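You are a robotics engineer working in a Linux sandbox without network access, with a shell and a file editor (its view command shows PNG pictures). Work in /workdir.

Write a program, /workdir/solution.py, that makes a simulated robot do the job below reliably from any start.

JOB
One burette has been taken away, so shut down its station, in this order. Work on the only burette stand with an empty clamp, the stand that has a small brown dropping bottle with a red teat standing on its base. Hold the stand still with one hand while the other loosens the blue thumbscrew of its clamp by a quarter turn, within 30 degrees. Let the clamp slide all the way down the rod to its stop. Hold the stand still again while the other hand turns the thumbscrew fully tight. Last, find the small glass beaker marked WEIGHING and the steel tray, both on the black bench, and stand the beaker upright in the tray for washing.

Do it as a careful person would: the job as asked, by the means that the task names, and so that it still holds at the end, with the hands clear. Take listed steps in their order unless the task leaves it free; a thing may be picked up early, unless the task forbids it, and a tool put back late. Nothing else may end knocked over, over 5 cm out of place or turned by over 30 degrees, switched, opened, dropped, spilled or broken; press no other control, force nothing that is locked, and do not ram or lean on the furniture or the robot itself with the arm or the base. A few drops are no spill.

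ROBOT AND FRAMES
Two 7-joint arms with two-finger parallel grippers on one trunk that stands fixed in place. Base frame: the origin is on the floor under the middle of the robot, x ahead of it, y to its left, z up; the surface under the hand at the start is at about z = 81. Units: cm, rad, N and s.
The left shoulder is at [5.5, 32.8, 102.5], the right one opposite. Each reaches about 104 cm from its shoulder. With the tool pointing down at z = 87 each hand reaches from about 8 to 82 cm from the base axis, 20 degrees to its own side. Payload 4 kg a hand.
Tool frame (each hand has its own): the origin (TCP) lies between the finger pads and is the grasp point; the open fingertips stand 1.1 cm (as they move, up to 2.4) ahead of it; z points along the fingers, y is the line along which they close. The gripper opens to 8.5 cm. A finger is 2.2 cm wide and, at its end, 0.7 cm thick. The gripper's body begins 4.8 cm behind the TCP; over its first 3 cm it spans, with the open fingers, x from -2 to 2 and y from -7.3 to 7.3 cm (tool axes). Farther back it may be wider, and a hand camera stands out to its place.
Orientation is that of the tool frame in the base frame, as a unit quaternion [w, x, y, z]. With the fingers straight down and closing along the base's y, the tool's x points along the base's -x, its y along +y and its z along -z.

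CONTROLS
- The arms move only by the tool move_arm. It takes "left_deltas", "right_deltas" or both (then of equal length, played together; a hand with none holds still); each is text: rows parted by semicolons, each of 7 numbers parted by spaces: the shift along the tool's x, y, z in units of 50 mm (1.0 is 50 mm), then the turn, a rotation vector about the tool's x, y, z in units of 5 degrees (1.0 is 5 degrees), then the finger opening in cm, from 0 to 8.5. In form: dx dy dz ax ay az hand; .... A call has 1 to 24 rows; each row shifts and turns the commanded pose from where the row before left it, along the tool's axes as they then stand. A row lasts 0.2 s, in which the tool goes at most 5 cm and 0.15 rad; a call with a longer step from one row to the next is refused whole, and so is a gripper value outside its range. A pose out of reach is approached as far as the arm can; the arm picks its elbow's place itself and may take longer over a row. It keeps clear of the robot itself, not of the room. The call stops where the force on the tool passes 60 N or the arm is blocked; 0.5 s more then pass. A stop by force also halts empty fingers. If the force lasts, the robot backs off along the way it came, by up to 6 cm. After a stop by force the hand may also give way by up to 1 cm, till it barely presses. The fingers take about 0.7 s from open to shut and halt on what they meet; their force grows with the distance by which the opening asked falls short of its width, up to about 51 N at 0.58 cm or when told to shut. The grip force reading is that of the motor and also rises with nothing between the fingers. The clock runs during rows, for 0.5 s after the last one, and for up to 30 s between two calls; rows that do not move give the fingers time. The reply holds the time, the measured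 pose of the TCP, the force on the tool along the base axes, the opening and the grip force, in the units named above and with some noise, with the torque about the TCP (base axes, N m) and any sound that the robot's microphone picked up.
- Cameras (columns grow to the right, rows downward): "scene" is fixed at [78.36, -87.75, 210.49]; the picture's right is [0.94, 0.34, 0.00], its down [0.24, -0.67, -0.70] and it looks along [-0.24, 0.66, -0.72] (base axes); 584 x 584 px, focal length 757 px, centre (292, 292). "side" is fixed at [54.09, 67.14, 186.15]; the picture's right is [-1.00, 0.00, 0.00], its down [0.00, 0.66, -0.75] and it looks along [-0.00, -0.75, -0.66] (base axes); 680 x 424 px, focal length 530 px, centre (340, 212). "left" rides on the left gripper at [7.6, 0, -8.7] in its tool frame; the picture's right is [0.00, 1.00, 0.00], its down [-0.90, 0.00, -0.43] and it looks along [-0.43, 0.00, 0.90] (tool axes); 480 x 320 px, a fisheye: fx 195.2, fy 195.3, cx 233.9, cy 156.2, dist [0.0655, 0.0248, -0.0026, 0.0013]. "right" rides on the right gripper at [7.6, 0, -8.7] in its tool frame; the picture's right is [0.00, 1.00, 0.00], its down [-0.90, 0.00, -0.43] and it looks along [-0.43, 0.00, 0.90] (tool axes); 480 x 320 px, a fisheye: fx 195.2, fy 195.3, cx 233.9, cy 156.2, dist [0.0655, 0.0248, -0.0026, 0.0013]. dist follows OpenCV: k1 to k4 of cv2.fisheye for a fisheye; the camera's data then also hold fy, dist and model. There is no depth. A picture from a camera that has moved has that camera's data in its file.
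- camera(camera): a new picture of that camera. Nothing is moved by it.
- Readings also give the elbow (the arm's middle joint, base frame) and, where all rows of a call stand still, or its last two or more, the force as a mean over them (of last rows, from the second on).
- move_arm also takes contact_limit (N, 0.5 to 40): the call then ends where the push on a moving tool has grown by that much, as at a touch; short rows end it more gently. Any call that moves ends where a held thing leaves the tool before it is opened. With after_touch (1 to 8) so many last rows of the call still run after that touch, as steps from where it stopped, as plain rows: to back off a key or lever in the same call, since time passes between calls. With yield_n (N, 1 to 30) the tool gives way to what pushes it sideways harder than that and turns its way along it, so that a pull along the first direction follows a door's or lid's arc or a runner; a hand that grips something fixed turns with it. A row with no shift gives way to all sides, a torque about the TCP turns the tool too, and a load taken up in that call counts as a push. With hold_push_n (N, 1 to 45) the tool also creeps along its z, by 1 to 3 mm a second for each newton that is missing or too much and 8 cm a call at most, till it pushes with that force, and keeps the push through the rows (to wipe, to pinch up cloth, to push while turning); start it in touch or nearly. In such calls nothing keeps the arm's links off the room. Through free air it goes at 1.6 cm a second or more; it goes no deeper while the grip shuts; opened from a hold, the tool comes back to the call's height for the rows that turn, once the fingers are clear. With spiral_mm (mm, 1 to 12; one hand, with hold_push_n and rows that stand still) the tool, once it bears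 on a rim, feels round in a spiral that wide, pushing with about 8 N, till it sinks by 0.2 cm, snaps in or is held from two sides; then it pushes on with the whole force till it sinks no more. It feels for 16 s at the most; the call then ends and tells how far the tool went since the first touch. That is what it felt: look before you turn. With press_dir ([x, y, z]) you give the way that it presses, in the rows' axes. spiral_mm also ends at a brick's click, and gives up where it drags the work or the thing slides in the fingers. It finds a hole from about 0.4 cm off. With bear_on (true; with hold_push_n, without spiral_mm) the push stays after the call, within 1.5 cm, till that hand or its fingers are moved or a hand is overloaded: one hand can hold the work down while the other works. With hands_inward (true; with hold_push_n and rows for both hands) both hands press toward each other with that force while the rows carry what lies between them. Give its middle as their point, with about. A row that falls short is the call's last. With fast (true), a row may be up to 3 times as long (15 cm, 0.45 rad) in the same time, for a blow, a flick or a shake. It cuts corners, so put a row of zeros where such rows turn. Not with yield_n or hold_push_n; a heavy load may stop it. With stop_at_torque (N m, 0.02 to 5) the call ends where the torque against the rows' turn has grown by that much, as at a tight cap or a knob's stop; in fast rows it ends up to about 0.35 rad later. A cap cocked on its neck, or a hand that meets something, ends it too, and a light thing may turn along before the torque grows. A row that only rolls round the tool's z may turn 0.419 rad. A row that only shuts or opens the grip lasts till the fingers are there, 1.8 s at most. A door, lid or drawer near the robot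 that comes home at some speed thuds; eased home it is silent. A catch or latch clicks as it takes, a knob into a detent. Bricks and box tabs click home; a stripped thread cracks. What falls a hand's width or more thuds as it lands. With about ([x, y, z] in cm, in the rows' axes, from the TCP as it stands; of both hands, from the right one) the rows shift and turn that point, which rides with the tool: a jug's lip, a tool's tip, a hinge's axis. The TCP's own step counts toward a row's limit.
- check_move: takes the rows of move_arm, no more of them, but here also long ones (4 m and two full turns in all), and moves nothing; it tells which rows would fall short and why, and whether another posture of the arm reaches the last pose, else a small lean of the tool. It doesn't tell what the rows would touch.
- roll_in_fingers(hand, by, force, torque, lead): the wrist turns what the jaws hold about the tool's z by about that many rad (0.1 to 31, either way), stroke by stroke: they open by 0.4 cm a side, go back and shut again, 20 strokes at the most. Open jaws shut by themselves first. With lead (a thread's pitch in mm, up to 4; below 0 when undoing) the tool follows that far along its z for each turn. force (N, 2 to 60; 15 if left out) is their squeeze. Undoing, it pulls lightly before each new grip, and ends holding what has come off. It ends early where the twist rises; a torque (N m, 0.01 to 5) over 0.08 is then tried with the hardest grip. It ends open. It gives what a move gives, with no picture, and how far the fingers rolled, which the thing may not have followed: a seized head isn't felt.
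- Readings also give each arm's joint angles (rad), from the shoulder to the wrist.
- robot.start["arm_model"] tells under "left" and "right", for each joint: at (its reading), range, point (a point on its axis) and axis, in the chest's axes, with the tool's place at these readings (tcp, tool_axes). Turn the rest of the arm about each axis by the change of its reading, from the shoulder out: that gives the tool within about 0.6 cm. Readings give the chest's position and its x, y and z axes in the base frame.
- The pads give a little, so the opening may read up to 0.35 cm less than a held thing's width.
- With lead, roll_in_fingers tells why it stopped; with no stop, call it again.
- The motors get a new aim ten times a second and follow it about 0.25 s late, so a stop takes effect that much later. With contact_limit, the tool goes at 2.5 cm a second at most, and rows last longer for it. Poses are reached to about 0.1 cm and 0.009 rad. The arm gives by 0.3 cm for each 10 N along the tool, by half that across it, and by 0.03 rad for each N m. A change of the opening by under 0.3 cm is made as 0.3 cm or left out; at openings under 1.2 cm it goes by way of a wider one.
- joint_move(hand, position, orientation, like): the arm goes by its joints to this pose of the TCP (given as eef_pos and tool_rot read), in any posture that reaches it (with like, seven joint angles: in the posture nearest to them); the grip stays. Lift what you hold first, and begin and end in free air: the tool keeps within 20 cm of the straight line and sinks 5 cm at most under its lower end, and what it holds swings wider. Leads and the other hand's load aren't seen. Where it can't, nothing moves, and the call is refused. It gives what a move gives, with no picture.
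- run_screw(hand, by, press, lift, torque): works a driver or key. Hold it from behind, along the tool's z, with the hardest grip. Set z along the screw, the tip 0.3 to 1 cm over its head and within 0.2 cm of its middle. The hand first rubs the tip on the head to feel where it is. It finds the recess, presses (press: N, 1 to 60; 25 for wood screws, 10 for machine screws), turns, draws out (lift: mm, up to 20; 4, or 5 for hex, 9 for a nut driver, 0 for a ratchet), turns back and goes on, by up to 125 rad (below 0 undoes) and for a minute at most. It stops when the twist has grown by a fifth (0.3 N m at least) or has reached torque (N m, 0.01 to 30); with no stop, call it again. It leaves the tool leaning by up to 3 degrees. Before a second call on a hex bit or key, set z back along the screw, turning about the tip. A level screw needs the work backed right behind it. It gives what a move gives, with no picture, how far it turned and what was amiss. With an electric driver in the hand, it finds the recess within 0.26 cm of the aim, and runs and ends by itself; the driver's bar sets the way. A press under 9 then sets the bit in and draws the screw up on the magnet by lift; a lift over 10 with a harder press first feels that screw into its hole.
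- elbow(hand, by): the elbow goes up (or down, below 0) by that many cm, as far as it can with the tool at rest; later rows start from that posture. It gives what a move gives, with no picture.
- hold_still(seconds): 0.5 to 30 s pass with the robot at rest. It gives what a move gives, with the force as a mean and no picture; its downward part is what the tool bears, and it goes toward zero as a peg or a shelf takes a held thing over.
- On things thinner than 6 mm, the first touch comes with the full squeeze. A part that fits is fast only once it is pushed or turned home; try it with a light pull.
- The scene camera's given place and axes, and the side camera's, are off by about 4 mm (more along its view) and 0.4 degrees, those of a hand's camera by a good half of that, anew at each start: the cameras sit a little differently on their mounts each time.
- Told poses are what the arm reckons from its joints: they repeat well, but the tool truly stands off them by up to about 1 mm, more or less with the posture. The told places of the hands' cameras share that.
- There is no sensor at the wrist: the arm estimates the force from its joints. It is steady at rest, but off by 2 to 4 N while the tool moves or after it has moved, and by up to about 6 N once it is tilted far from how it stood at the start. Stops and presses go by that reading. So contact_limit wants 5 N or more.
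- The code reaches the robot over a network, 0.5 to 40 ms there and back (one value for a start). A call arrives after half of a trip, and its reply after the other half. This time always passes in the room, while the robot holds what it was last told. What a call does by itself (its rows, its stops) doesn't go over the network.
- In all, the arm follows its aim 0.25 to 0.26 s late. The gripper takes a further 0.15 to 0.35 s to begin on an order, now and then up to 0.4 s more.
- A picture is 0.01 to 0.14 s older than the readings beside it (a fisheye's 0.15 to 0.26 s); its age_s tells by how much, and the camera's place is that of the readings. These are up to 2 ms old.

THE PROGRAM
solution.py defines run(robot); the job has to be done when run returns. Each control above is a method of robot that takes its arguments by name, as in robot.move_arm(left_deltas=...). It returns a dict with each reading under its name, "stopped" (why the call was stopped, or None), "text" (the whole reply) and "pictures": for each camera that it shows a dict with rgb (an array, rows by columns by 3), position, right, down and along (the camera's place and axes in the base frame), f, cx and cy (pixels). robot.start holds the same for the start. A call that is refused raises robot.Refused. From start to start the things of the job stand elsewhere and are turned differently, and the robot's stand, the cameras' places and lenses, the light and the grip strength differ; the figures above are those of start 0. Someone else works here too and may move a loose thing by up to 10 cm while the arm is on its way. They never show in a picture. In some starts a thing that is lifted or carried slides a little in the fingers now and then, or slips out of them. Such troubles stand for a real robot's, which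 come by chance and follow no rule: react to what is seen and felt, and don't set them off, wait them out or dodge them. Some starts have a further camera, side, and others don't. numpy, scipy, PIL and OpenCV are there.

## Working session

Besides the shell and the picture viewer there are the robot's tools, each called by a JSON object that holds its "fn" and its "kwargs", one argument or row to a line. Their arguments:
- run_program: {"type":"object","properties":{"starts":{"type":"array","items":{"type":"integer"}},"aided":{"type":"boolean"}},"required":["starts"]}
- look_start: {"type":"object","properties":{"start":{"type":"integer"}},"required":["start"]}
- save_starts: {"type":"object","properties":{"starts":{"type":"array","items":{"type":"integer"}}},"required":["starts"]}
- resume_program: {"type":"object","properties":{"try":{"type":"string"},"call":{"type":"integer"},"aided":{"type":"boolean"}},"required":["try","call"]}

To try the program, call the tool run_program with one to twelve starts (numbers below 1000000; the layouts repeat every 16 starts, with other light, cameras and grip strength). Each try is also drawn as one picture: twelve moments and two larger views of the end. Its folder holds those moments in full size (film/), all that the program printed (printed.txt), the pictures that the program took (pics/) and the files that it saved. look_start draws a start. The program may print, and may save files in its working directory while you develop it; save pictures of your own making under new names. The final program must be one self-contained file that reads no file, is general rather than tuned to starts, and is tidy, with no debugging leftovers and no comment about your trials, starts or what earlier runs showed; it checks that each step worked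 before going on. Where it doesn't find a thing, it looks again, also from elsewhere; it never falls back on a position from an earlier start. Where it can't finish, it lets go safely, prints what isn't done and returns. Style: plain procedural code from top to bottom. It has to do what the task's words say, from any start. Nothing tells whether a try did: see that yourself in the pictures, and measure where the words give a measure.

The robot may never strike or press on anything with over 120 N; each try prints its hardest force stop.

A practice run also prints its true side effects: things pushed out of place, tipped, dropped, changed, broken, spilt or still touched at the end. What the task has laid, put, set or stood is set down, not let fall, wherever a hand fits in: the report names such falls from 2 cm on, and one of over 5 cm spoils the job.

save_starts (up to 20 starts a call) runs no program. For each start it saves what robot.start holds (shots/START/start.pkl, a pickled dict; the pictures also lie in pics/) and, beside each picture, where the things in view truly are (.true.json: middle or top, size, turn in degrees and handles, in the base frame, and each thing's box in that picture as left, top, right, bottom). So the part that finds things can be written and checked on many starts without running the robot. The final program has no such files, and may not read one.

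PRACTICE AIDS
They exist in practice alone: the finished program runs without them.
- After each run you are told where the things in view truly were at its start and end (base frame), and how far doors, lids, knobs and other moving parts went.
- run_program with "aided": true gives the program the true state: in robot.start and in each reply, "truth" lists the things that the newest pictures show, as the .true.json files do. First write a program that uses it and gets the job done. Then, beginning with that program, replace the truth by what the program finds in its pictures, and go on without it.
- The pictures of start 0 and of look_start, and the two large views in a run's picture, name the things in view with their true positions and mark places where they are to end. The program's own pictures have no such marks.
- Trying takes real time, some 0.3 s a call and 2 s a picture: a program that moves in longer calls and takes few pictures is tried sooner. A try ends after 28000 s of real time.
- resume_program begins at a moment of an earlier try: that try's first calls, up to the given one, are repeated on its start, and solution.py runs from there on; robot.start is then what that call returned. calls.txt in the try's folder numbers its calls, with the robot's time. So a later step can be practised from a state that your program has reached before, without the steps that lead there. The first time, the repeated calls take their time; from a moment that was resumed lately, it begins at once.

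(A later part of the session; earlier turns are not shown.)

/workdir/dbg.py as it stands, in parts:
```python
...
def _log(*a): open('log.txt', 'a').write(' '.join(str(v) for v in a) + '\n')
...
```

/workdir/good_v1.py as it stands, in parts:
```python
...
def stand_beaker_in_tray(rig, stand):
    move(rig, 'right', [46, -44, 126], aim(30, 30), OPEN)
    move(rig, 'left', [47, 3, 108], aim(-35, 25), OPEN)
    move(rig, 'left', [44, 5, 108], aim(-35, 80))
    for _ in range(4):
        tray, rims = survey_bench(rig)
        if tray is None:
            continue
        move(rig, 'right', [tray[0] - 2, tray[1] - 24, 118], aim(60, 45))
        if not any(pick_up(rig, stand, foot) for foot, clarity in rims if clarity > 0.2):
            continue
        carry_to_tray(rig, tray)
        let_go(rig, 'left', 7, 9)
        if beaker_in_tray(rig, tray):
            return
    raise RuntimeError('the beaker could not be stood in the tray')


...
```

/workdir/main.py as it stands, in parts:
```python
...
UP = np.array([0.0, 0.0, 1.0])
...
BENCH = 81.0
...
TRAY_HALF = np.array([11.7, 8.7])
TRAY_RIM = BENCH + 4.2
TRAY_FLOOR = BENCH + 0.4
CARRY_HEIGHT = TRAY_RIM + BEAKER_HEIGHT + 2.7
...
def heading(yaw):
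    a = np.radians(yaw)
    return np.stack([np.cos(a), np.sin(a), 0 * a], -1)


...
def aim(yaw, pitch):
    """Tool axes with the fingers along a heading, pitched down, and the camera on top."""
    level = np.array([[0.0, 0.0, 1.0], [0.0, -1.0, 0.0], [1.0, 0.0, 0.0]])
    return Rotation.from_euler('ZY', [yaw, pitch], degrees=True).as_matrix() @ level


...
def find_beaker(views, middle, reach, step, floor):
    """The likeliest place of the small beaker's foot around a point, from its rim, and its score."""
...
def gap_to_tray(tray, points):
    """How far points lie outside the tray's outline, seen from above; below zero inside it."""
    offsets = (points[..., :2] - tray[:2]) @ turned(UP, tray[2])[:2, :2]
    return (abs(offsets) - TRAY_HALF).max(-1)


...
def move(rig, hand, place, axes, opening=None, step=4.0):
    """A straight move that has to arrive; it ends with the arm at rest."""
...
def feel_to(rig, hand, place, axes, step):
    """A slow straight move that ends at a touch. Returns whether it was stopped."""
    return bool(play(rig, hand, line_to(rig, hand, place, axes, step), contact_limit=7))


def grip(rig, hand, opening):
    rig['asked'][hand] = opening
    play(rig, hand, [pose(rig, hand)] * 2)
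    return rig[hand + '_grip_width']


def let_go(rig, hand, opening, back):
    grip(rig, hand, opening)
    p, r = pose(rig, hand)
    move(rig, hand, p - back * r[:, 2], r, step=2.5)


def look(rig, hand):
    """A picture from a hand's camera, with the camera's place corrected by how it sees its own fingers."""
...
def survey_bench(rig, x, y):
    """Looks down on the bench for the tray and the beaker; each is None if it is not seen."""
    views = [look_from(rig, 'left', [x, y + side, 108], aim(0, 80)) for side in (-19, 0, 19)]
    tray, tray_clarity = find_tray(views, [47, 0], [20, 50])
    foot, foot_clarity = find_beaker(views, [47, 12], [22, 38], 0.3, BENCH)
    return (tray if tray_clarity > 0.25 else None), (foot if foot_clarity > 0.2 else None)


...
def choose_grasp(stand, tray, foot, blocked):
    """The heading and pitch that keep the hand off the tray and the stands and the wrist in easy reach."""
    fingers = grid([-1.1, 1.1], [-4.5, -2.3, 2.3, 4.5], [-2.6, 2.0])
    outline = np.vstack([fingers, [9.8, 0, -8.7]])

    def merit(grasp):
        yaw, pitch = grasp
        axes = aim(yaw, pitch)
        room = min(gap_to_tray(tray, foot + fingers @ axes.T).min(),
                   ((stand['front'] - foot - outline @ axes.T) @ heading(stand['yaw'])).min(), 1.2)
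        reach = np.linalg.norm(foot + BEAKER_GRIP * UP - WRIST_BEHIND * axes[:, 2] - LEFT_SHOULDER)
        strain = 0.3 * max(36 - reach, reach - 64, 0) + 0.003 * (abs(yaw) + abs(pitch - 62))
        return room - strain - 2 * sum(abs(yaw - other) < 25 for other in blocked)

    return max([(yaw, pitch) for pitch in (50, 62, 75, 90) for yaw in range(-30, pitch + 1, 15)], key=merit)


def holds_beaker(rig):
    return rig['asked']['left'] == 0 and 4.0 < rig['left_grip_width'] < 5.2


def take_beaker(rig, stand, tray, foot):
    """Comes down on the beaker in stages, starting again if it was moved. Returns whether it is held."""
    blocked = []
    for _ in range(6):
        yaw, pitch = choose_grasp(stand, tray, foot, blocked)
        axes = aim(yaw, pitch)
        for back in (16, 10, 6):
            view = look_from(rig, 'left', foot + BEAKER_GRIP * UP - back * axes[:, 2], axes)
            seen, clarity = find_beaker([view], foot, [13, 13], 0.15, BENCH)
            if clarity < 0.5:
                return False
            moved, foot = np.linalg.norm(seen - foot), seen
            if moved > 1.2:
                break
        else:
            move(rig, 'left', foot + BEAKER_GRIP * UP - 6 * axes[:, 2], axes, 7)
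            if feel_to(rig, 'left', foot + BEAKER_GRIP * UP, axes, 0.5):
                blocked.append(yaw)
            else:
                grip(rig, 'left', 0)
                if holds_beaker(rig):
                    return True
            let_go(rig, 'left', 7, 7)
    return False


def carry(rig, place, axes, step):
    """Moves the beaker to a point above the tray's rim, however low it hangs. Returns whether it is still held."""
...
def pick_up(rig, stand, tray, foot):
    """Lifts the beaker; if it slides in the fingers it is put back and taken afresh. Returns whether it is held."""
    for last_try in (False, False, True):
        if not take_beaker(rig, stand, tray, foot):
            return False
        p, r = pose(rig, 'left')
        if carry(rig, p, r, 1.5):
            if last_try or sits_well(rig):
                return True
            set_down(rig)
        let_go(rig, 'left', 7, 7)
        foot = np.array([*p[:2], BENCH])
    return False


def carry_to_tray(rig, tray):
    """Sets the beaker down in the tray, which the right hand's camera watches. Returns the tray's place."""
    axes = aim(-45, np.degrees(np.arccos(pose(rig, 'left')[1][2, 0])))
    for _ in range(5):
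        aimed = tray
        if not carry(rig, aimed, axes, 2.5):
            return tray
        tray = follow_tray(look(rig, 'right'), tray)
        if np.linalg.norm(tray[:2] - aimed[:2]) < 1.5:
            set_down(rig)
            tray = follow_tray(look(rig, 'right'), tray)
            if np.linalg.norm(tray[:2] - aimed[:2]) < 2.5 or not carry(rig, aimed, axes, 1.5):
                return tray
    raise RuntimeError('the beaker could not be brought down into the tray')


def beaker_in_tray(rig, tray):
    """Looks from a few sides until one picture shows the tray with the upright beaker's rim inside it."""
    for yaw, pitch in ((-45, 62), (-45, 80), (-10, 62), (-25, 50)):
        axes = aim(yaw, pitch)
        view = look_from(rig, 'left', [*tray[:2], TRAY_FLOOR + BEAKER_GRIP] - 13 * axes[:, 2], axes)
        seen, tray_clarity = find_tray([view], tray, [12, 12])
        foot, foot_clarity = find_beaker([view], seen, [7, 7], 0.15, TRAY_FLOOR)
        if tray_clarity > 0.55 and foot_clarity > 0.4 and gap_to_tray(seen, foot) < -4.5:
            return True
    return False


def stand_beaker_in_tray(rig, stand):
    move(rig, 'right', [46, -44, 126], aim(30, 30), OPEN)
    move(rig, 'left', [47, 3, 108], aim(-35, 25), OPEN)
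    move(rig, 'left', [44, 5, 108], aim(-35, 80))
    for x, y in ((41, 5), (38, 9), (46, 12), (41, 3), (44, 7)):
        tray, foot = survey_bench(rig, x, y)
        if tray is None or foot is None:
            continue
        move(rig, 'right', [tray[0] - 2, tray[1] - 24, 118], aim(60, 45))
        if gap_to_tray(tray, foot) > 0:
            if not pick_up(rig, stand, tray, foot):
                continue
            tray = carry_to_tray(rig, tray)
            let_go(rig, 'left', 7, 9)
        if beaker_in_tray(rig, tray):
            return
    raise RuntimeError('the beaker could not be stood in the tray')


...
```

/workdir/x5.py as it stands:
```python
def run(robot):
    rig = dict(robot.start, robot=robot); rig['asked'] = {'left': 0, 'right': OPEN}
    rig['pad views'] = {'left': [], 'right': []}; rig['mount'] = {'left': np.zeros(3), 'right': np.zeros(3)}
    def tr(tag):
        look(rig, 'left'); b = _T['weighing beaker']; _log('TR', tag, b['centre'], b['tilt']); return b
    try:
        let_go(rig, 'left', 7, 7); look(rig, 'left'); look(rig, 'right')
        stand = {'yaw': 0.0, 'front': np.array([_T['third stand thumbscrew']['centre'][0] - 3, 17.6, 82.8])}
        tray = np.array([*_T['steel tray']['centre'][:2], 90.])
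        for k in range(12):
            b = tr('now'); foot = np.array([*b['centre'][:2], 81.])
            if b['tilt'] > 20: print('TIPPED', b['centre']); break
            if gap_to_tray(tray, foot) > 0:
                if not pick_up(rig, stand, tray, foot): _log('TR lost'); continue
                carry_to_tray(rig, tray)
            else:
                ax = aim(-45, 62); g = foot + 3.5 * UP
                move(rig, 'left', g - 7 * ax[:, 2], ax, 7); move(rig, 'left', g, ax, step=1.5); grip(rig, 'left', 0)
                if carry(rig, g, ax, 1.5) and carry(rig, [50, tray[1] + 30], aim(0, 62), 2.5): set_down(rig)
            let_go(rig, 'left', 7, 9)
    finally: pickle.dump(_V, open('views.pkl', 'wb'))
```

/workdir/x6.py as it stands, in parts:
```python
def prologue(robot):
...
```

```bash
cd /workdir && python3 - <<'E'
s = open('main.py').read()
def rep(a, b):
    global s
    assert s.count(a) == 1, a
    s = s.replace(a, b)
rep("for yaw, pitch in ((-45, 62), (-45, 80), (-10, 62), (-25, 50)):", "for yaw, pitch in ((-45, 80), (-45, 62), (-10, 62), (-25, 50)):")
rep('''    """The heading and pitch that keep the hand off the tray and the stands and the wrist in easy reach."""''',
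    '''    """The heading and pitch that keep the hand off the tray's walls and the stands and the wrist in easy reach."""''')
rep('''        room = min(gap_to_tray(tray, foot + fingers @ axes.T).min(),
                   ((stand['front'] - foot - outline @ axes.T) @ heading(stand['yaw'])).min(), 1.2)
''', '''        gaps = gap_to_tray(tray, foot + fingers @ axes.T)
        room = min(np.maximum(gaps, -gaps - TRAY_WALL).min(),
                   ((stand['front'] - foot - outline @ axes.T) @ heading(stand['yaw'])).min(), 1.2)
''')
rep("TRAY_RIM = BENCH + 4.2\n", "TRAY_WALL = 2.5\nTRAY_RIM = BENCH + 4.2\n")
rep('''    """Sets the beaker down in the tray, which the right hand's camera watches. Returns the tray's place."""
''', '''    """Sets the beaker down in the tray, which the right camera watches. Returns the tray, or None after a slip."""
''')
rep('''        if not carry(rig, aimed, axes, 2.5):
            return tray
''', '''        if not carry(rig, aimed, axes, 2.5):
            return None
''')
rep('''            if np.linalg.norm(tray[:2] - aimed[:2]) < 2.5 or not carry(rig, aimed, axes, 1.5):
                return tray
''', '''            if holds_beaker(rig) and np.linalg.norm(tray[:2] - aimed[:2]) < 2.5:
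                return tray
            if not carry(rig, aimed, axes, 1.5):
                return None
''')
rep('''        if gap_to_tray(tray, foot) > 0:
            if not pick_up(rig, stand, tray, foot):
                continue
            tray = carry_to_tray(rig, tray)
            let_go(rig, 'left', 7, 9)
        if beaker_in_tray(rig, tray):
            return
''', '''        if not pick_up(rig, stand, tray, foot):
            continue
        tray = carry_to_tray(rig, tray)
        let_go(rig, 'left', 7, 9)
        if tray is not None and beaker_in_tray(rig, tray):
            return
''')
rep('''        if holds_beaker(rig):
            raise
    return holds_beaker(rig)
''', '''        if holds_beaker(rig):
            raise
    if not holds_beaker(rig):
        print('The beaker slipped out of the fingers.')
    return holds_beaker(rig)
''')
open('main.py', 'w').write(s)
E
cat x5.py; cat x4.py; cat ev.sh; cat lg.py; awk 'length>120' main.py; ls runs | tail -20
```

```text
def run(robot):
    rig = dict(robot.start, robot=robot); rig['asked'] = {'left': 0, 'right': OPEN}
    rig['pad views'] = {'left': [], 'right': []}; rig['mount'] = {'left': np.zeros(3), 'right': np.zeros(3)}
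    def tr(tag):
        look(rig, 'left'); b = _T['weighing beaker']; _log('TR', tag, b['centre'], b['tilt']); return b
    try:
        let_go(rig, 'left', 7, 7); look(rig, 'left'); look(rig, 'right')
        stand = {'yaw': 0.0, 'front': np.array([_T['third stand thumbscrew']['centre'][0] - 3, 17.6, 82.8])}
        tray = np.array([*_T['steel tray']['centre'][:2], 90.])
        for k in range(12):
            b = tr('now'); foot = np.array([*b['centre'][:2], 81.])
            if b['tilt'] > 20: print('TIPPED', b['centre']); break
            if gap_to_tray(tray, foot) > 0:
                if not pick_up(rig, stand, tray, foot): _log('TR lost'); continue
                carry_to_tray(rig, tray)
            else:
                ax = aim(-45, 62); g = foot + 3.5 * UP
                move(rig, 'left', g - 7 * ax[:, 2], ax, 7); move(rig, 'left', g, ax, step=1.5); grip(rig, 'left', 0)
                if carry(rig, g, ax, 1.5) and carry(rig, [50, tray[1] + 30], aim(0, 62), 2.5): set_down(rig)
            let_go(rig, 'left', 7, 9)
    finally: pickle.dump(_V, open('views.pkl', 'wb'))

def run(robot):
    rig = dict(robot.start, robot=robot); rig['asked'] = {'left': 0, 'right': OPEN}
    rig['pad views'] = {'left': [], 'right': []}; rig['mount'] = {'left': np.zeros(3), 'right': np.zeros(3)}
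    def tr(tag):
        look(rig, 'left'); b = _T['weighing beaker']; _log('TR', tag, np.round(np.array(b['centre']) - pose(rig, 'left')[0], 1), b['tilt'])
    try:
        let_go(rig, 'left', 7, 7); look(rig, 'left')
        stand = {'yaw': 0.0, 'front': np.array([_T['third stand thumbscrew']['centre'][0] - 3, 17.6, 82.8])}
        tray = np.array([*_T['steel tray']['centre'][:2], 90.])
        for k in range(8):
            foot = np.array([*_T['weighing beaker']['centre'][:2], 81.])
            if not pick_up(rig, stand, tray, foot): _log('TR lost'); break
            tr('up')
            ok = carry(rig, [50, 30 - 22 * (k % 2)], aim(0, 62) if abs(pose(rig, 'left')[1][2, 0] - .47) < .05 else pose(rig, 'left')[1], 2.5)
            tr('over')
            if ok: set_down(rig); tr('down')
            let_go(rig, 'left', 7, 9); look(rig, 'left')
    finally: pickle.dump(_V, open('views.pkl', 'wb'))
grep -h "^TR\|sits_well -> F\|hear\|left the\|take_beaker -> F" runs/$1*/log.txt | sed 's/ z=\[.*stopped.*/ OUT/; s/ z=\[.*heard.*/ THUD/' | cut -c1-60 | tr '\n' ';' | tr -s ' '; echo
import sys,glob,re
# compact per-run summary of the beaker part
for d in sorted(glob.glob('runs/%s*'%sys.argv[1])):
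    L=open(d+'/log.txt').read().split('\n'); o=[]; k=[i for i,l in enumerate(L) if 'find_tray' in l]
    if not k: print(d,'no bench part'); continue
    last=None; held=False
    for l in L[k[0]-2:]:
        if l.startswith('PIC'):
            m=re.findall(r'\(\[([^]]*)\], ([^)]*)\)',l)
            if len(m)>1 and m[1]!=last: last=m[1]; o.append('B(%s|%s)'%(last[0].replace(' ',''),last[1]))
        elif 'find_beaker' in l: o.append('b'+l.split(', ')[-1][:-1])
        elif 'find_tray' in l: o.append('t'+l.split(', ')[-1][:-1])
        elif 'choose_grasp' in l: o.append(l.split('-> ')[1].replace(' ',''))
        elif ' -> ' in l and 'mount' not in l: o.append(l.strip().replace(' -> ','=')[:22])
        elif l.startswith('l '):
            w=float(re.search(r'w=([-\d.]+)',l).group(1))
            if w<5.2 and w!=held: o.append('w%.2f'%w); held=w
            if 'stopped' in l or 'left the' in l: o.append('STOP z=%s'%re.search(r'p=\[([^]]*)\]',l).group(1).split()[2])
    print(d[5:],' '.join(o))
020_start43
020_start44
020_start45
020_start46
020_start47
020_start48
020_start49
020_start50
020_start51
020_start52
021_start19
021_start30
021_start34
021_start36
021_start37
021_start40
022_start37
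023_start36
024_start19
024_start44
```

```bash
cd /workdir && cat x6.py
```

```text
def prologue(robot):
    rig = dict(robot.start, robot=robot); rig['asked'] = {'left': OPEN, 'right': OPEN}
    rig['pad views'] = {'left': [], 'right': []}; rig['mount'] = {'left': np.zeros(3), 'right': np.zeros(3)}
    for t in robot.start['truth']:
        if t['name'] in ('third stand thumbscrew', 'weighing beaker', 'steel tray') and 'top' not in t: _T[t['name']] = t
    get_ready(rig, 'left', [42, 8, 112], aim(-25, 25), [0.6, 0.2, -0.4, 2.2, -1.0, -0.7, 0.8])
    get_ready(rig, 'right', [45, -16, 116], aim(20, 28), [0.3, 0.3, -0.6, 2.2, -0.8, -0.7, 0.8])
    move(rig, 'right', [46, -44, 126], aim(30, 30), OPEN)
    move(rig, 'left', [47, 3, 108], aim(-35, 25), OPEN)
    move(rig, 'left', [44, 5, 108], aim(-35, 80))
    look_from(rig, 'left', [44, 7, 108], aim(0, 80))
    s = _T['third stand thumbscrew']['centre']
    stand = {'yaw': 0.0, 'front': np.array([s[0] - 3, s[1], 82.8])}
    return rig, stand, np.array([*_T['steel tray']['centre'][:2], 90.])

def lay(rig, stand, tray, spot, yaw):
    take_beaker(rig, dict(stand), tray, np.array([*_T['weighing beaker']['centre'][:2], 81.]))
    p, r = pose(rig, 'left'); move(rig, 'left', p + 4 * UP, r)
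    move(rig, 'left', [*spot, 88], aim(0, 45)); feel_to(rig, 'left', np.array([*spot, 83.5]), aim(0, 45), .4)
    return

def run(robot):
    try:
        rig, stand, tray = prologue(robot)
        b = np.array(_T['weighing beaker']['centre']); ax = aim(0, 62) if b[0] > 44 else aim(45, 62)
        move(rig, 'left', b - 9 * ax[:, 2], ax, 7); move(rig, 'left', b, ax, step=2); grip(rig, 'left', 0)
        move(rig, 'left', b + 4 * UP, ax); s = np.array([stand['front'][0] - 16, stand['front'][1] + 4, 0])
        move(rig, 'left', s + 88 * UP, aim(30, 62)); move(rig, 'left', s + 84.1 * UP, aim(30, 62), step=1)
        grip(rig, 'left', 5.6); move(rig, 'left', s + 84.1 * UP, aim(30, 35)); grip(rig, 'left', 0)
        move(rig, 'left', s + 87 * UP, aim(30, 35)); move(rig, 'left', s + 87 * UP, aim(30, 122))
        feel_to(rig, 'left', s + 83 * UP, aim(30, 122), .3); let_go(rig, 'left', 6.5, 7)
        mouth = 30
        for k, (dx, dy, new) in enumerate(((0, 0, 130), (-10, 6, 200), (4, -4, 300), (-6, 14, 70), (0, 0, 0))):
            for side in (-19, 0, 19): look_from(rig, 'left', [41, 5 + side, 108], aim(0, 80))
            c = np.array(_T['weighing beaker']['centre']); yaw = (mouth + 15) % 180 - 15
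            _log('LY', len(_V), c, _T['weighing beaker']['tilt'], mouth)
            for back in (14, 7): look_from(rig, 'left', c + back * UP, aim(yaw, 90))
            if k == 4: break
            c = np.array(_T['weighing beaker']['centre'])
            move(rig, 'left', c + 7 * UP, aim(yaw, 90), 7); move(rig, 'left', c + .3 * UP, aim(yaw, 90), step=1.5); grip(rig, 'left', 0)
            move(rig, 'left', c + 4 * UP, aim(yaw, 90)); y2 = yaw + (new - mouth + 180) % 360 - 180
            for y in np.linspace(yaw, y2, 3)[1:]: move(rig, 'left', s + [dx, dy, 87.3], aim(y, 90))
            feel_to(rig, 'left', s + [dx, dy, 83], aim(y2, 90), .4); let_go(rig, 'left', 6.5, 10); mouth = new
            move(rig, 'left', s + [dx, dy, 100], aim(y2 / 2, 90))
    finally: pickle.dump(_V, open('views.pkl', 'wb'))
```

```bash
cd /workdir && sed -n 1,15p x6.py > x7.py && cat >> x7.py <<'E'
def run(robot):
    try:
        rig, stand, tray = prologue(robot)
        stand_beaker_in_tray(rig, stand)
        for dx, dy in ((3.0, 5.5), (-3.0, -5.5), (-2.5, 2)):
            b = np.array(_T['weighing beaker']['centre']); t = np.array(_T['steel tray']['centre']); ax = aim(0, 85)
            _log('TR before', b, t)
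            move(rig, 'left', b - 9 * ax[:, 2], ax, 6.5); move(rig, 'left', b + .8 * UP, ax, step=2); grip(rig, 'left', 0)
            move(rig, 'left', b + 3 * UP, ax); g = np.array([t[0] + dx, t[1] + dy, b[2] + 3]); move(rig, 'left', g, ax)
            feel_to(rig, 'left', g - 3 * UP, ax, .2); let_go(rig, 'left', 5.5, 12); look(rig, 'left')
            _log('TR placed', _T['weighing beaker']['centre'], _T['weighing beaker']['tilt'], _T['steel tray']['centre'])
            stand_beaker_in_tray(rig, stand)
            _log('TR after', _T['weighing beaker']['centre'], _T['weighing beaker']['tilt'], _T['steel tray']['centre'])
    finally: pickle.dump(_V, open('views.pkl', 'wb'))
E
cat main.py dbg.py x7.py > solution.py; grep -h -A12 '"steel tray"' shots/0/*scene*.true.json shots/0/pics/*scene*.true.json 2>/dev/null | tr -d ' \n' | cut -c1-400
```

```text
{"time_s":0.0,"things":[{"name":"burettestand","centre":[73.2,5.6,111.9],"size":[29.5,16.5,61.8],"yaw":-90.0,"tilt":0,"foot_top_z":[81.0,142.8],"box":[371,160,477,472]},{"name":"thirdstandthumbscrew","centre":[68.0,7.6,134.4],"handles":[[68.0,7.6,134.4]],"moves":"turns","axis":[-1.0,0.0,0.0],"pivot":[72.0,7.6,134.4],"now":0.0,"shut_open":[0.0,180.0],"box":[435,192,455,209]},{"name":"thirdstandbure
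```

{"fn": "run_program", "kwargs": {
  "starts": [19,44],
  "aided": true
}}

```text
start 19: the program crashed; ended at 150 s after 81 calls; force stops 0; side effects: none; picture: runs/025_start19/film.png
truly, at the start (base frame, cm): burette stand middle [78.2, 15.6, 111.9], turned -90.0 degrees; third stand thumbscrew middle [73.0, 17.6, 134.4], turned to 0.0 degrees (shut 0.0, open 180.0); third stand burette clamp middle [76.5, 16.8, 134.4], slid to -0.0 (shut 0.0, open 43.0); weighing beaker middle [46.6, 22.0, 84.0], turned 76.0 degrees; steel tray top [47.0, -10.0, 81.3], turned -90.0 degrees; small glass funnel middle [50.0, -35.0, 86.1], turned -90.0 degrees; steel tray middle [47.0, -10.0, 83.1], turned -90.0 degrees; upturned acid burette clamp lever middle [73.9, -25.0, 134.4], turned to -0.5 degrees (shut 0.0, open 35.0); third stand free clamp lever middle [74.0, 23.1, 134.4], turned to -12.0 degrees (shut 0.0, open 35.0); acid burette stopcock middle [71.6, 61.2, 119.9], turned to 0.0 degrees (shut 0.0, open 90.0); fourth stand thumbscrew middle [73.0, -16.6, 134.1], turned to -0.0 degrees (shut 0.0, open 180.0); alkali burette clamp lever middle [73.9, 44.2, 136.7], turned to -0.5 degrees (shut 0.0, open 35.0)
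truly, at the end (base frame, cm): burette stand middle [78.2, 15.6, 111.9], turned -90.0 degrees; third stand thumbscrew middle [73.0, 17.6, 134.4], turned to 0.0 degrees (shut 0.0, open 180.0); third stand burette clamp middle [76.5, 16.8, 134.4], slid to -0.0 (shut 0.0, open 43.0); weighing beaker middle [50.0, -4.5, 84.4], turned 27.0 degrees; steel tray top [47.0, -10.0, 81.3], turned -90.0 degrees; upturned acid burette clamp lever middle [73.9, -25.0, 134.4], turned to -0.5 degrees (shut 0.0, open 35.0); upturned acid burette middle [74.0, -28.7, 147.0], turned 91.0 degrees; fourth stand thumbscrew middle [73.0, -16.6, 134.1], turned to -0.0 degrees (shut 0.0, open 180.0); third stand free clamp lever middle [74.0, 23.1, 134.4], turned to -12.0 degrees (shut 0.0, open 35.0); dropper middle [80.8, 20.6, 90.8], turned -120.0 degrees; beaker middle [85.3, -35.8, 116.7], turned -122.0 degrees; fourth stand burette clamp middle [76.5, -16.7, 134.1], slid to 0.0 (shut 0.0, open 42.0); dropping bottle middle [80.8, 20.6, 88.0], turned -120.0 degrees; upturned alkali burette clamp lever middle [74.0, 8.7, 134.4], turned to -12.0 degrees (shut 0.0, open 35.0); small glass funnel middle [50.0, -35.0, 86.1], turned -90.0 degrees; reagent bottle middle [87.6, -29.9, 123.5], turned -136.0 degrees
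truly, parts that move: third stand thumbscrew turns from 0 (shut) to 180 (open) degrees: 0 at the start, 0 to 0 on the way, 0 at the end; third stand burette clamp slides from 0 (shut) to 430 (open) mm: -0 at the start, -0 to -0 on the way, -0 at the end; upturned acid burette clamp lever turns from 0 (shut) to 35 (open) degrees: -0.5 at the start, -0.5 to -0.5 on the way, -0.5 at the end; third stand free clamp lever turns from 0 (shut) to 35 (open) degrees: -12 at the start, -12 to -12 on the way, -12 at the end; acid burette stopcock turns from 0 (shut) to 90 (open) degrees: 0 at the start, 0 to 0 on the way, 0 at the end; fourth stand thumbscrew turns from 0 (shut) to 180 (open) degrees: -0 at the start, -0 to -0 on the way, -0 at the end; alkali burette clamp lever turns from 0 (shut) to 35 (open) degrees: -0.5 at the start, -0.5 to -0.5 on the way, -0.5 at the end; upturned alkali burette clamp lever turns from 0 (shut) to 35 (open) degrees: -12 at the start, -12 to -12 on the way, -12 at the end
Traceback (most recent call last):
  File "solution.py", line 813, in run
    stand_beaker_in_tray(rig, stand)
    ~~~~~~~~~~~~~~~~~~~~^^^^^^^^^^^^
  File "solution.py", line 714, in stand_beaker_in_tray
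    raise RuntimeError('the beaker could not be stood in the tray')
RuntimeError: the beaker could not be stood in the tray

start 44: the program crashed; ended at 152 s after 85 calls; force stops 0; side effects: none; picture: runs/025_start44/film.png
truly, at the start (base frame, cm): burette stand middle [68.2, 5.6, 111.9], turned -90.0 degrees; third stand thumbscrew middle [63.0, 7.6, 134.4], turned to 0.0 degrees (shut 0.0, open 180.0); third stand burette clamp middle [66.5, 6.8, 134.4], slid to -0.0 (shut 0.0, open 43.0); weighing beaker middle [54.5, 0.6, 84.0], turned 154.0 degrees; steel tray top [37.0, -20.0, 81.3], turned -90.0 degrees; acid burette stopcock middle [61.6, 51.2, 119.9], turned to 0.0 degrees (shut 0.0, open 90.0); small glass funnel middle [40.0, -45.0, 86.1], turned -90.0 degrees; steel tray middle [37.0, -20.0, 83.1], turned -90.0 degrees; fourth stand thumbscrew middle [63.0, -26.6, 134.1], turned to -0.0 degrees (shut 0.0, open 180.0); upturned acid burette clamp lever middle [63.9, -35.0, 134.4], turned to -0.5 degrees (shut 0.0, open 35.0); alkali burette clamp lever middle [63.9, 34.2, 136.7], turned to -0.5 degrees (shut 0.0, open 35.0); second stand thumbscrew middle [63.0, 41.3, 136.7], turned to 0.0 degrees (shut 0.0, open 180.0); fourth stand burette clamp middle [66.5, -26.7, 134.1], slid to 0.0 (shut 0.0, open 42.0); amber alkali burette clamp lever middle [63.9, -18.7, 133.9], turned to -0.5 degrees (shut 0.0, open 35.0); second stand burette clamp middle [66.5, 41.4, 136.7], slid to 0.0 (shut 0.0, open 45.0); acid burette clamp lever middle [63.9, 48.8, 136.6], turned to -0.6 degrees (shut 0.0, open 35.0)
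truly, at the end (base frame, cm): burette stand middle [68.2, 5.6, 111.9], turned -90.0 degrees; third stand thumbscrew middle [63.0, 7.6, 134.4], turned to 0.0 degrees (shut 0.0, open 180.0); third stand burette clamp middle [66.5, 6.8, 134.4], slid to -0.0 (shut 0.0, open 43.0); weighing beaker middle [40.1, -14.5, 84.4], turned 103.0 degrees; steel tray top [37.0, -20.0, 81.3], turned -90.0 degrees; upturned acid burette clamp lever middle [63.9, -35.0, 134.4], turned to -0.5 degrees (shut 0.0, open 35.0); fourth stand thumbscrew middle [63.0, -26.6, 134.1], turned to -0.0 degrees (shut 0.0, open 180.0); upturned acid burette middle [64.0, -38.7, 147.0], turned 91.0 degrees; fourth stand burette clamp middle [66.5, -26.7, 134.1], slid to 0.0 (shut 0.0, open 42.0); beaker middle [75.3, -45.8, 116.7], turned -122.0 degrees; amber alkali burette clamp lever middle [63.9, -18.7, 133.9], turned to -0.5 degrees (shut 0.0, open 35.0); reagent bottle middle [77.6, -39.9, 123.5], turned -136.0 degrees; bottle cap middle [77.6, -39.9, 132.2], turned -136.0 degrees; acid burette stopcock middle [61.6, 51.2, 119.9], turned to 0.0 degrees (shut 0.0, open 90.0); dropping bottle middle [76.0, 28.6, 118.0], turned -128.0 degrees; amber alkali burette middle [64.0, -17.9, 139.9], turned 89.0 degrees
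truly, parts that move: third stand thumbscrew turns from 0 (shut) to 180 (open) degrees: 0 at the start, 0 to 0 on the way, 0 at the end; third stand burette clamp slides from 0 (shut) to 430 (open) mm: -0 at the start, -0 to -0 on the way, -0 at the end; acid burette stopcock turns from 0 (shut) to 90 (open) degrees: 0 at the start, 0 to 0 on the way, 0 at the end; fourth stand thumbscrew turns from 0 (shut) to 180 (open) degrees: -0 at the start, -0 to -0 on the way, -0 at the end; upturned acid burette clamp lever turns from 0 (shut) to 35 (open) degrees: -0.5 at the start, -0.5 to -0.5 on the way, -0.5 at the end; alkali burette clamp lever turns from 0 (shut) to 35 (open) degrees: -0.5 at the start, -0.5 to -0.5 on the way, -0.5 at the end; second stand thumbscrew turns from 0 (shut) to 180 (open) degrees: 0 at the start, 0 to 0 on the way, 0 at the end; fourth stand burette clamp slides from 0 (shut) to 420 (open) mm: 0 at the start, 0 to 0 on the way, 0 at the end
Traceback (most recent call last):
  File "solution.py", line 813, in run
    stand_beaker_in_tray(rig, stand)
    ~~~~~~~~~~~~~~~~~~~~^^^^^^^^^^^^
  File "solution.py", line 714, in stand_beaker_in_tray
    raise RuntimeError('the beaker could not be stood in the tray')
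RuntimeError: the beaker could not be stood in the tray
```

```bash
cd /workdir && python3 lg.py 025; grep -h "^TR" runs/025*/log.txt; grep -h "find_beaker\|find_tray" runs/025_start19/log.txt | tail -14
```

```text
025_start19 B(46.6,22.0,84.0|0) t0.90 b0.86 (0,75) b1.00 b1.00 b1.00 w4.55 take_beaker=True B(46.6,22.0,93.4|0) sits_well=True pick_up=True B(47.2,-9.8,93.4|1) t0.84 w4.51 STOP z=84.51 B(47.2,-9.8,84.4|1) t0.67 carry_to_tray=[47.05 - B(47.2,-9.7,84.4|0) t0.93 b1.00 beaker_in_tray=True w4.48 STOP z=85.17 B(50.0,-4.5,84.4|0) t0.90 b0.17 t0.84 b0.18 t0.82 b0.14 t0.91 b0.18 t0.89 b0.17
025_start44 B(54.5,0.6,84.0|0) t0.48 b0.78 (0,62) b1.00 B(52.1,6.8,84.0|0) b0.88 (0,62) B(51.9,7.5,84.0|0) b0.95 b1.00 b1.00 w4.56 take_beaker=True B(51.8,7.4,93.4|1) sits_well=True pick_up=True B(36.9,-20.1,93.3|1) t0.84 STOP z=84.48 B(37.0,-20.2,84.4|0) t0.68 carry_to_tray=[ 36.8   B(37.0,-20.1,84.4|0) t0.92 b0.81 beaker_in_tray=True w4.63 STOP z=85.09 B(40.1,-14.5,84.4|0) t0.50 b0.11 t0.47 b0.10 t0.34 b0.13 t0.52 b0.09 t0.43 b0.08
TR before [47.2 -9.7 84.4] [ 47.  -10.   83.1]
TR placed [50.0, -4.5, 84.4] 0 [47.0, -10.0, 83.1]
TR before [ 37.  -20.1  84.4] [ 37.  -20.   83.1]
TR placed [40.1, -14.5, 84.4] 0 [37.0, -20.0, 83.1]
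    find_tray -> ([ 47.1  -10.15  88.75], 0.84)
    find_tray -> ([47.05 -9.85 88.25], 0.67)
    find_tray -> ([47.05 -9.9  89.25], 0.93)
    find_beaker -> ([47.2  -9.63 81.4 ], 1.00)
    find_tray -> ([47.1  -9.55 90.5 ], 0.90)
    find_beaker -> ([37.06 -5.37 81.  ], 0.17)
    find_tray -> ([47.05 -9.5  90.5 ], 0.84)
    find_beaker -> ([ 56.73 -13.62  81.  ], 0.18)
    find_tray -> ([47.15 -9.5  90.25], 0.82)
    find_beaker -> ([54.93 23.2  81.  ], 0.14)
    find_tray -> ([47.15 -9.5  90.  ], 0.91)
    find_beaker -> ([52.6  -2.04 81.  ], 0.18)
    find_tray -> ([47.2  -9.55 90.  ], 0.89)
    find_beaker -> ([57.1  -3.05 81.  ], 0.17)
```

```bash
cd /workdir && grep -c PIC runs/025_start19/log.txt; grep -n "PIC\|^TR" runs/025_start19/log.txt | cut -c1-30 | tr '\n' ';'; cat vm.py; python3 vm.py v/a.png 1 3 025_start19/12 025_start19/13 025_start19/14 025_start19/15 025_start44/15 025_start44/16
```

```text
27
8:PIC 0 left [([73.0, 17.6, 13;14:PIC 1 left [([73.0, 17.6, 1;17:PIC 2 left [([73.0, 17.6, 1;20:PIC 3 left [([73.0, 17.6, 1;26:PIC 4 left [([73.0, 17.6, 1;29:PIC 5 left [([73.0, 17.6, 1;32:PIC 6 left [([73.0, 17.6, 1;39:PIC 7 left [([73.0, 17.6, 1;44:PIC 8 right [([73.0, 17.6, ;49:PIC 9 right [([73.0, 17.6, ;55:PIC 10 left [([73.0, 17.6, ;59:TR before [47.2 -9.7 84.4] ;68:PIC 11 left [([73.0, 17.6, ;69:TR placed [50.0, -4.5, 84.4;74:PIC 12 left [([73.0, 17.6, ;76:PIC 13 left [([73.0, 17.6, ;78:PIC 14 left [([73.0, 17.6, ;82:PIC 15 left [([73.0, 17.6, ;84:PIC 16 left [([73.0, 17.6, ;86:PIC 17 left [([73.0, 17.6, ;90:PIC 18 left [([73.0, 17.6, ;92:PIC 19 left [([73.0, 17.6, ;94:PIC 20 left [([73.0, 17.6, ;98:PIC 21 left [([73.0, 17.6, ;100:PIC 22 left [([73.0, 17.6,;102:PIC 23 left [([73.0, 17.6,;106:PIC 24 left [([73.0, 17.6,;108:PIC 25 left [([73.0, 17.6,;110:PIC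 26 left [([73.0, 17.6,;import sys,pickle,numpy as np,cv2,glob
# vm.py out scale cols run/idx[:crop]...
out,sc,cols=sys.argv[1],float(sys.argv[2]),int(sys.argv[3]); ims=[]; r=None
for t in sys.argv[4:]:
    if '/' in t: r,t=t.split('/')
    P=pickle.load(open(glob.glob('runs/%s*/views.pkl'%r)[0],'rb')); crop=None
    if ':' in t: t,c=t.split(':'); crop=[int(v) for v in c.split(',')]
    im=np.array(P[int(t)]['rgb'])[:,:,::-1].copy()
    if crop: im=im[crop[1]:crop[3],crop[0]:crop[2]]
    im=cv2.resize(im,None,fx=sc,fy=sc,interpolation=cv2.INTER_CUBIC); cv2.putText(im,r+' '+t,(3,14),0,.5,(0,255,255),1); ims.append(im)
h=max(i.shape[0] for i in ims);w=max(i.shape[1] for i in ims)
M=np.zeros((h*((len(ims)+cols-1)//cols),w*cols,3),np.uint8)
for k,i in enumerate(ims): M[k//cols*h:k//cols*h+i.shape[0],k%cols*w:k%cols*w+i.shape[1]]=i
cv2.imwrite(out,M)
```

View /workdir/v/a.png

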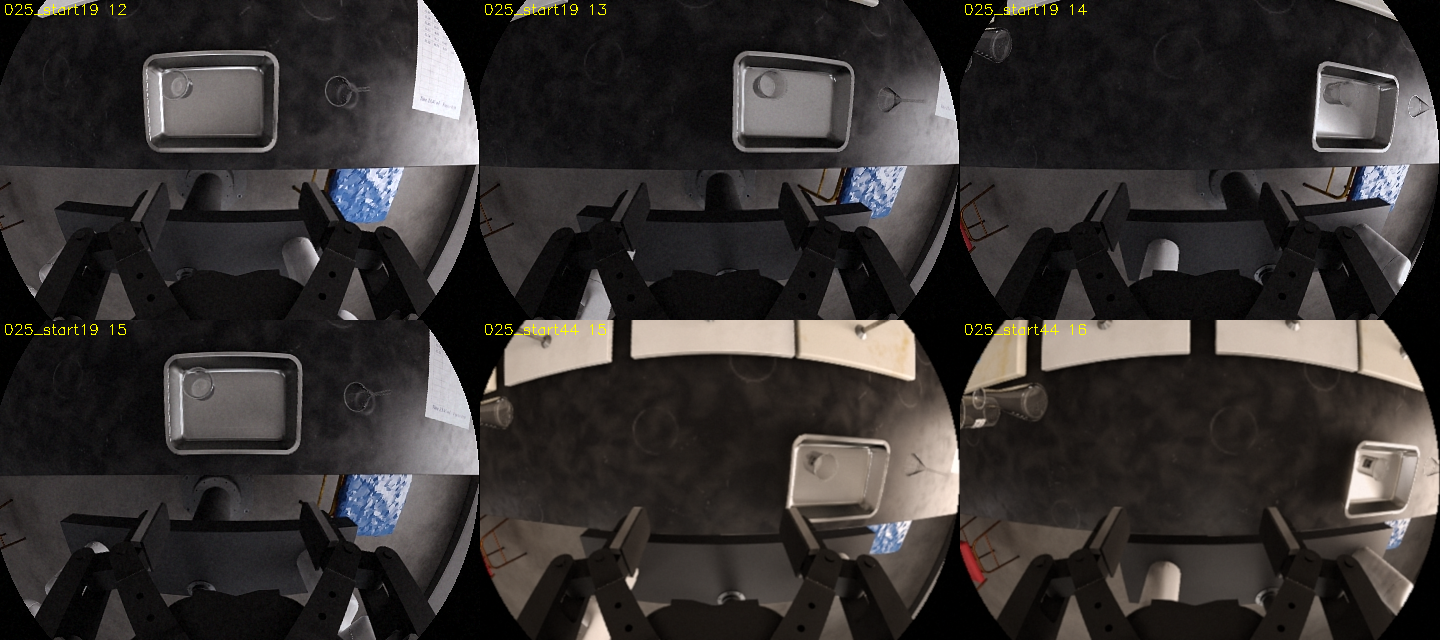

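```bash
cd /workdir && python3 - <<'E'
s = open('main.py').read()
def rep(a, b):
    global s
    assert s.count(a) == 1, a
    s = s.replace(a, b)
rep("(foot if foot_clarity > 0.2 else None)", "(foot if foot_clarity > 0.25 else None)")
rep("seen, clarity = find_beaker([view], foot, [13, 13], 0.15, BENCH)", "seen, clarity = find_beaker([view], foot, [13, 13], 0.15, foot[2])")
rep("foot = np.array([*p[:2], BENCH])\n", "foot = np.array([*p[:2], foot[2]])\n")
rep('''    outline = np.vstack([fingers, [9.8, 0, -8.7]])
''', '''    outline = np.vstack([fingers, [9.8, 0, -8.7]])
    best_pitch = 62 if gap_to_tray(tray, foot) > 0 else 80
''')
rep("abs(pitch - 62))", "abs(pitch - best_pitch))")
rep('''    """Looks from a few sides until one picture shows the tray with the upright beaker's rim inside it."""''',
    '''    """Looks into the tray from a few sides for the upright beaker's rim. Returns where it stands, or None."""''')
rep('''gap_to_tray(seen, foot) < -4.5:
            return True
    return False
''', '''gap_to_tray(seen, foot) < -4.5:
            return foot
    return None
''')
rep('''        if tray is None or foot is None:
            continue
        move(rig, 'right', [tray[0] - 2, tray[1] - 24, 118], aim(60, 45))
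        if not pick_up(rig, stand, tray, foot):
            continue
''', '''        if tray is None:
            continue
        move(rig, 'right', [tray[0] - 2, tray[1] - 24, 118], aim(60, 45))
        if foot is None:
            foot = beaker_in_tray(rig, tray)
        if foot is None or not pick_up(rig, stand, tray, foot):
            continue
''')
rep("if tray is not None and beaker_in_tray(rig, tray):", "if tray is not None and beaker_in_tray(rig, tray) is not None:")
open('main.py', 'w').write(s)
E
cat main.py dbg.py x7.py > solution.py
```

```text
(no output)
```

{"fn": "run_program", "kwargs": {
  "starts": [19,44],
  "aided": true
}}

```text
start 19: the program crashed; ended at 179 s after 106 calls; force stops 0; side effects: none; picture: runs/026_start19/film.png
truly, at the start (base frame, cm): burette stand middle [78.2, 15.6, 111.9], turned -90.0 degrees; third stand thumbscrew middle [73.0, 17.6, 134.4], turned to 0.0 degrees (shut 0.0, open 180.0); third stand burette clamp middle [76.5, 16.8, 134.4], slid to -0.0 (shut 0.0, open 43.0); weighing beaker middle [46.6, 22.0, 84.0], turned 76.0 degrees; steel tray top [47.0, -10.0, 81.3], turned -90.0 degrees; small glass funnel middle [50.0, -35.0, 86.1], turned -90.0 degrees; steel tray middle [47.0, -10.0, 83.1], turned -90.0 degrees; upturned acid burette clamp lever middle [73.9, -25.0, 134.4], turned to -0.5 degrees (shut 0.0, open 35.0); third stand free clamp lever middle [74.0, 23.1, 134.4], turned to -12.0 degrees (shut 0.0, open 35.0); acid burette stopcock middle [71.6, 61.2, 119.9], turned to 0.0 degrees (shut 0.0, open 90.0); fourth stand thumbscrew middle [73.0, -16.6, 134.1], turned to -0.0 degrees (shut 0.0, open 180.0); alkali burette clamp lever middle [73.9, 44.2, 136.7],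 turned to -0.5 degrees (shut 0.0, open 35.0)
truly, at the end (base frame, cm): burette stand middle [78.2, 15.6, 111.9], turned -90.0 degrees; third stand thumbscrew middle [73.0, 17.6, 134.4], turned to 0.0 degrees (shut 0.0, open 180.0); third stand burette clamp middle [76.5, 16.8, 134.4], slid to -0.0 (shut 0.0, open 43.0); weighing beaker middle [50.1, -4.5, 84.4], turned 28.0 degrees; steel tray top [47.0, -10.0, 81.3], turned -90.0 degrees; steel tray middle [47.0, -10.0, 83.1], turned -90.0 degrees; upturned acid burette clamp lever middle [73.9, -25.0, 134.4], turned to -0.5 degrees (shut 0.0, open 35.0); small glass funnel middle [50.0, -35.0, 86.1], turned -90.0 degrees; fourth stand thumbscrew middle [73.0, -16.6, 134.1], turned to -0.0 degrees (shut 0.0, open 180.0); burette stand middle [78.2, -14.7, 111.7], turned -90.0 degrees; fourth stand burette clamp middle [76.5, -16.7, 134.1], slid to 0.0 (shut 0.0, open 42.0); upturned acid burette middle [74.0, -28.7, 147.0], turned 91.0 degrees; beaker middle [85.3, -35.8, 116.7], turned -122.0 degrees; amber alkali burette clamp lever middle [73.9, -8.7, 133.9], turned to -0.5 degrees (shut 0.0, open 35.0); reagent bottle middle [87.6, -29.9, 123.5], turned -136.0 degrees; beaker middle [86.0, -8.3, 116.1], turned -142.0 degrees
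truly, parts that move: third stand thumbscrew turns from 0 (shut) to 180 (open) degrees: 0 at the start, 0 to 0 on the way, 0 at the end; third stand burette clamp slides from 0 (shut) to 430 (open) mm: -0 at the start, -0 to -0 on the way, -0 at the end; upturned acid burette clamp lever turns from 0 (shut) to 35 (open) degrees: -0.5 at the start, -0.5 to -0.5 on the way, -0.5 at the end; third stand free clamp lever turns from 0 (shut) to 35 (open) degrees: -12 at the start, -12 to -12 on the way, -12 at the end; acid burette stopcock turns from 0 (shut) to 90 (open) degrees: 0 at the start, 0 to 0 on the way, 0 at the end; fourth stand thumbscrew turns from 0 (shut) to 180 (open) degrees: -0 at the start, -0 to -0 on the way, -0 at the end; alkali burette clamp lever turns from 0 (shut) to 35 (open) degrees: -0.5 at the start, -0.5 to -0.5 on the way, -0.5 at the end; upturned alkali burette clamp lever turns from 0 (shut) to 35 (open) degrees: -12 at the start, -12 to -12 on the way, -12 at the end
Traceback (most recent call last):
  File "solution.py", line 816, in run
    stand_beaker_in_tray(rig, stand)
    ~~~~~~~~~~~~~~~~~~~~^^^^^^^^^^^^
  File "solution.py", line 717, in stand_beaker_in_tray
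    raise RuntimeError('the beaker could not be stood in the tray')
RuntimeError: the beaker could not be stood in the tray

start 44: the program crashed; ended at 202 s after 126 calls; force stops 0; side effects: none; picture: runs/026_start44/film.png
truly, at the start (base frame, cm): burette stand middle [68.2, 5.6, 111.9], turned -90.0 degrees; third stand thumbscrew middle [63.0, 7.6, 134.4], turned to 0.0 degrees (shut 0.0, open 180.0); third stand burette clamp middle [66.5, 6.8, 134.4], slid to -0.0 (shut 0.0, open 43.0); weighing beaker middle [54.5, 0.6, 84.0], turned 154.0 degrees; steel tray top [37.0, -20.0, 81.3], turned -90.0 degrees; acid burette stopcock middle [61.6, 51.2, 119.9], turned to 0.0 degrees (shut 0.0, open 90.0); small glass funnel middle [40.0, -45.0, 86.1], turned -90.0 degrees; steel tray middle [37.0, -20.0, 83.1], turned -90.0 degrees; fourth stand thumbscrew middle [63.0, -26.6, 134.1], turned to -0.0 degrees (shut 0.0, open 180.0); upturned acid burette clamp lever middle [63.9, -35.0, 134.4], turned to -0.5 degrees (shut 0.0, open 35.0); alkali burette clamp lever middle [63.9, 34.2, 136.7], turned to -0.5 degrees (shut 0.0, open 35.0); second stand thumbscrew middle [63.0, 41.3, 136.7], turned to 0.0 degrees (shut 0.0, open 180.0); fourth stand burette clamp middle [66.5, -26.7, 134.1], slid to 0.0 (shut 0.0, open 42.0); amber alkali burette clamp lever middle [63.9, -18.7, 133.9], turned to -0.5 degrees (shut 0.0, open 35.0); second stand burette clamp middle [66.5, 41.4, 136.7], slid to 0.0 (shut 0.0, open 45.0); acid burette clamp lever middle [63.9, 48.8, 136.6], turned to -0.6 degrees (shut 0.0, open 35.0)
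truly, at the end (base frame, cm): burette stand middle [68.2, 5.6, 111.9], turned -90.0 degrees; third stand thumbscrew middle [63.0, 7.6, 134.4], turned to 0.0 degrees (shut 0.0, open 180.0); third stand burette clamp middle [66.5, 6.8, 134.4], slid to -0.0 (shut 0.0, open 43.0); weighing beaker middle [40.0, -14.5, 84.4], turned 111.0 degrees; steel tray top [37.0, -20.0, 81.3], turned -90.0 degrees; steel tray middle [37.0, -20.0, 83.1], turned -90.0 degrees; upturned acid burette clamp lever middle [63.9, -35.0, 134.4], turned to -0.5 degrees (shut 0.0, open 35.0); burette stand middle [68.2, -24.7, 111.7], turned -90.0 degrees; small glass funnel middle [40.0, -45.0, 86.1], turned -90.0 degrees; fourth stand thumbscrew middle [63.0, -26.6, 134.1], turned to -0.0 degrees (shut 0.0, open 180.0); fourth stand burette clamp middle [66.5, -26.7, 134.1], slid to 0.0 (shut 0.0, open 42.0); beaker middle [76.0, -18.3, 116.1], turned -142.0 degrees; upturned acid burette middle [64.0, -38.7, 147.0], turned 91.0 degrees; beaker middle [75.3, -45.8, 116.7], turned -122.0 degrees; dropper middle [70.8, 10.6, 90.8], turned -120.0 degrees; amber alkali burette clamp lever middle [63.9, -18.7, 133.9], turned to -0.5 degrees (shut 0.0, open 35.0)
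truly, parts that move: third stand thumbscrew turns from 0 (shut) to 180 (open) degrees: 0 at the start, 0 to 0 on the way, 0 at the end; third stand burette clamp slides from 0 (shut) to 430 (open) mm: -0 at the start, -0 to -0 on the way, -0 at the end; acid burette stopcock turns from 0 (shut) to 90 (open) degrees: 0 at the start, 0 to 0 on the way, 0 at the end; fourth stand thumbscrew turns from 0 (shut) to 180 (open) degrees: -0 at the start, -0 to -0 on the way, -0 at the end; upturned acid burette clamp lever turns from 0 (shut) to 35 (open) degrees: -0.5 at the start, -0.5 to -0.5 on the way, -0.5 at the end; alkali burette clamp lever turns from 0 (shut) to 35 (open) degrees: -0.5 at the start, -0.5 to -0.5 on the way, -0.5 at the end; second stand thumbscrew turns from 0 (shut) to 180 (open) degrees: 0 at the start, 0 to 0 on the way, 0 at the end; fourth stand burette clamp slides from 0 (shut) to 420 (open) mm: 0 at the start, 0 to 0 on the way, 0 at the end
Traceback (most recent call last):
  File "solution.py", line 816, in run
    stand_beaker_in_tray(rig, stand)
    ~~~~~~~~~~~~~~~~~~~~^^^^^^^^^^^^
  File "solution.py", line 717, in stand_beaker_in_tray
    raise RuntimeError('the beaker could not be stood in the tray')
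RuntimeError: the beaker could not be stood in the tray
```

```bash
cd /workdir && python3 lg.py 026; grep -h "^TR" runs/026*/log.txt
```

```text
026_start19 B(46.6,22.0,84.0|0) t0.90 b0.85 (0,75) b1.00 b1.00 b1.00 w4.48 take_beaker=True B(46.6,22.0,93.3|0) sits_well=True pick_up=True B(47.1,-9.7,93.3|0) t0.83 STOP z=84.59 B(47.2,-9.8,84.4|0) t0.67 carry_to_tray=[47.05 - t0.93 b1.00 beaker_in_tray=[47.3   w4.51 STOP z=85.14 B(50.1,-4.5,84.4|0) t0.88 b0.17 t0.93 b0.54 beaker_in_tray=[50.19  (0,75) b0.29 take_beaker=False pick_up=False t0.84 b0.21 t0.93 b0.49 beaker_in_tray=[50.17  (0,75) b0.40 take_beaker=False pick_up=False t0.81 b0.16 t1.00 b0.58 beaker_in_tray=[50.13  (0,75) b0.44 take_beaker=False pick_up=False t0.90 b0.17 t0.96 b0.51 beaker_in_tray=[50.11  (0,75) b0.42 take_beaker=False pick_up=False t0.88 b0.16 t0.93 b0.47 beaker_in_tray=[50.18  (0,75) b0.39 take_beaker=False pick_up=False
026_start44 B(54.5,0.6,84.0|0) t0.49 b0.78 (0,50) b0.70 b0.86 b0.98 w4.44 take_beaker=True B(54.4,0.6,93.4|0) sits_well=True pick_up=True B(37.0,-20.2,93.2|1) t0.83 STOP z=84.55 B(37.1,-20.3,84.4|1) t0.78 carry_to_tray=[ 37.  - B(37.1,-20.3,84.4|0) t0.93 b0.64 beaker_in_tray=[ 36.92 w4.37 w4.39 STOP z=85.12 B(40.0,-14.5,84.4|0) t0.50 b0.06 t0.87 b0.16 t0.87 b0.37 t0.87 b0.38 t0.80 b0.32 beaker_in_tray=None t0.48 b0.10 t0.90 b0.20 t0.87 b0.36 t0.87 b0.39 t0.80 b0.34 beaker_in_tray=None t0.36 b0.13 t0.93 b0.17 t0.87 b0.26 t0.87 b0.42 beaker_in_tray=[ 39.64 (45,90) b0.25 take_beaker=False pick_up=False t0.54 b0.05 t0.93 b0.19 t0.87 b0.29 t0.87 b0.46 beaker_in_tray=[ 39.59 (45,90) b0.31 take_beaker=False pick_up=False t0.42 b0.07 t0.93 b0.18 t0.87 b0.38 t0.87 b0.44 beaker_in_tray=[ 39.65 (45,90) b0.29 take_beaker=False pick_up=False
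TR before [47.2 -9.8 84.4] [ 47.  -10.   83.1]
TR placed [50.1, -4.5, 84.4] 0 [47.0, -10.0, 83.1]
TR before [ 37.1 -20.3  84.4] [ 37.  -20.   83.1]
TR placed [40.0, -14.5, 84.4] 0 [37.0, -20.0, 83.1]
```

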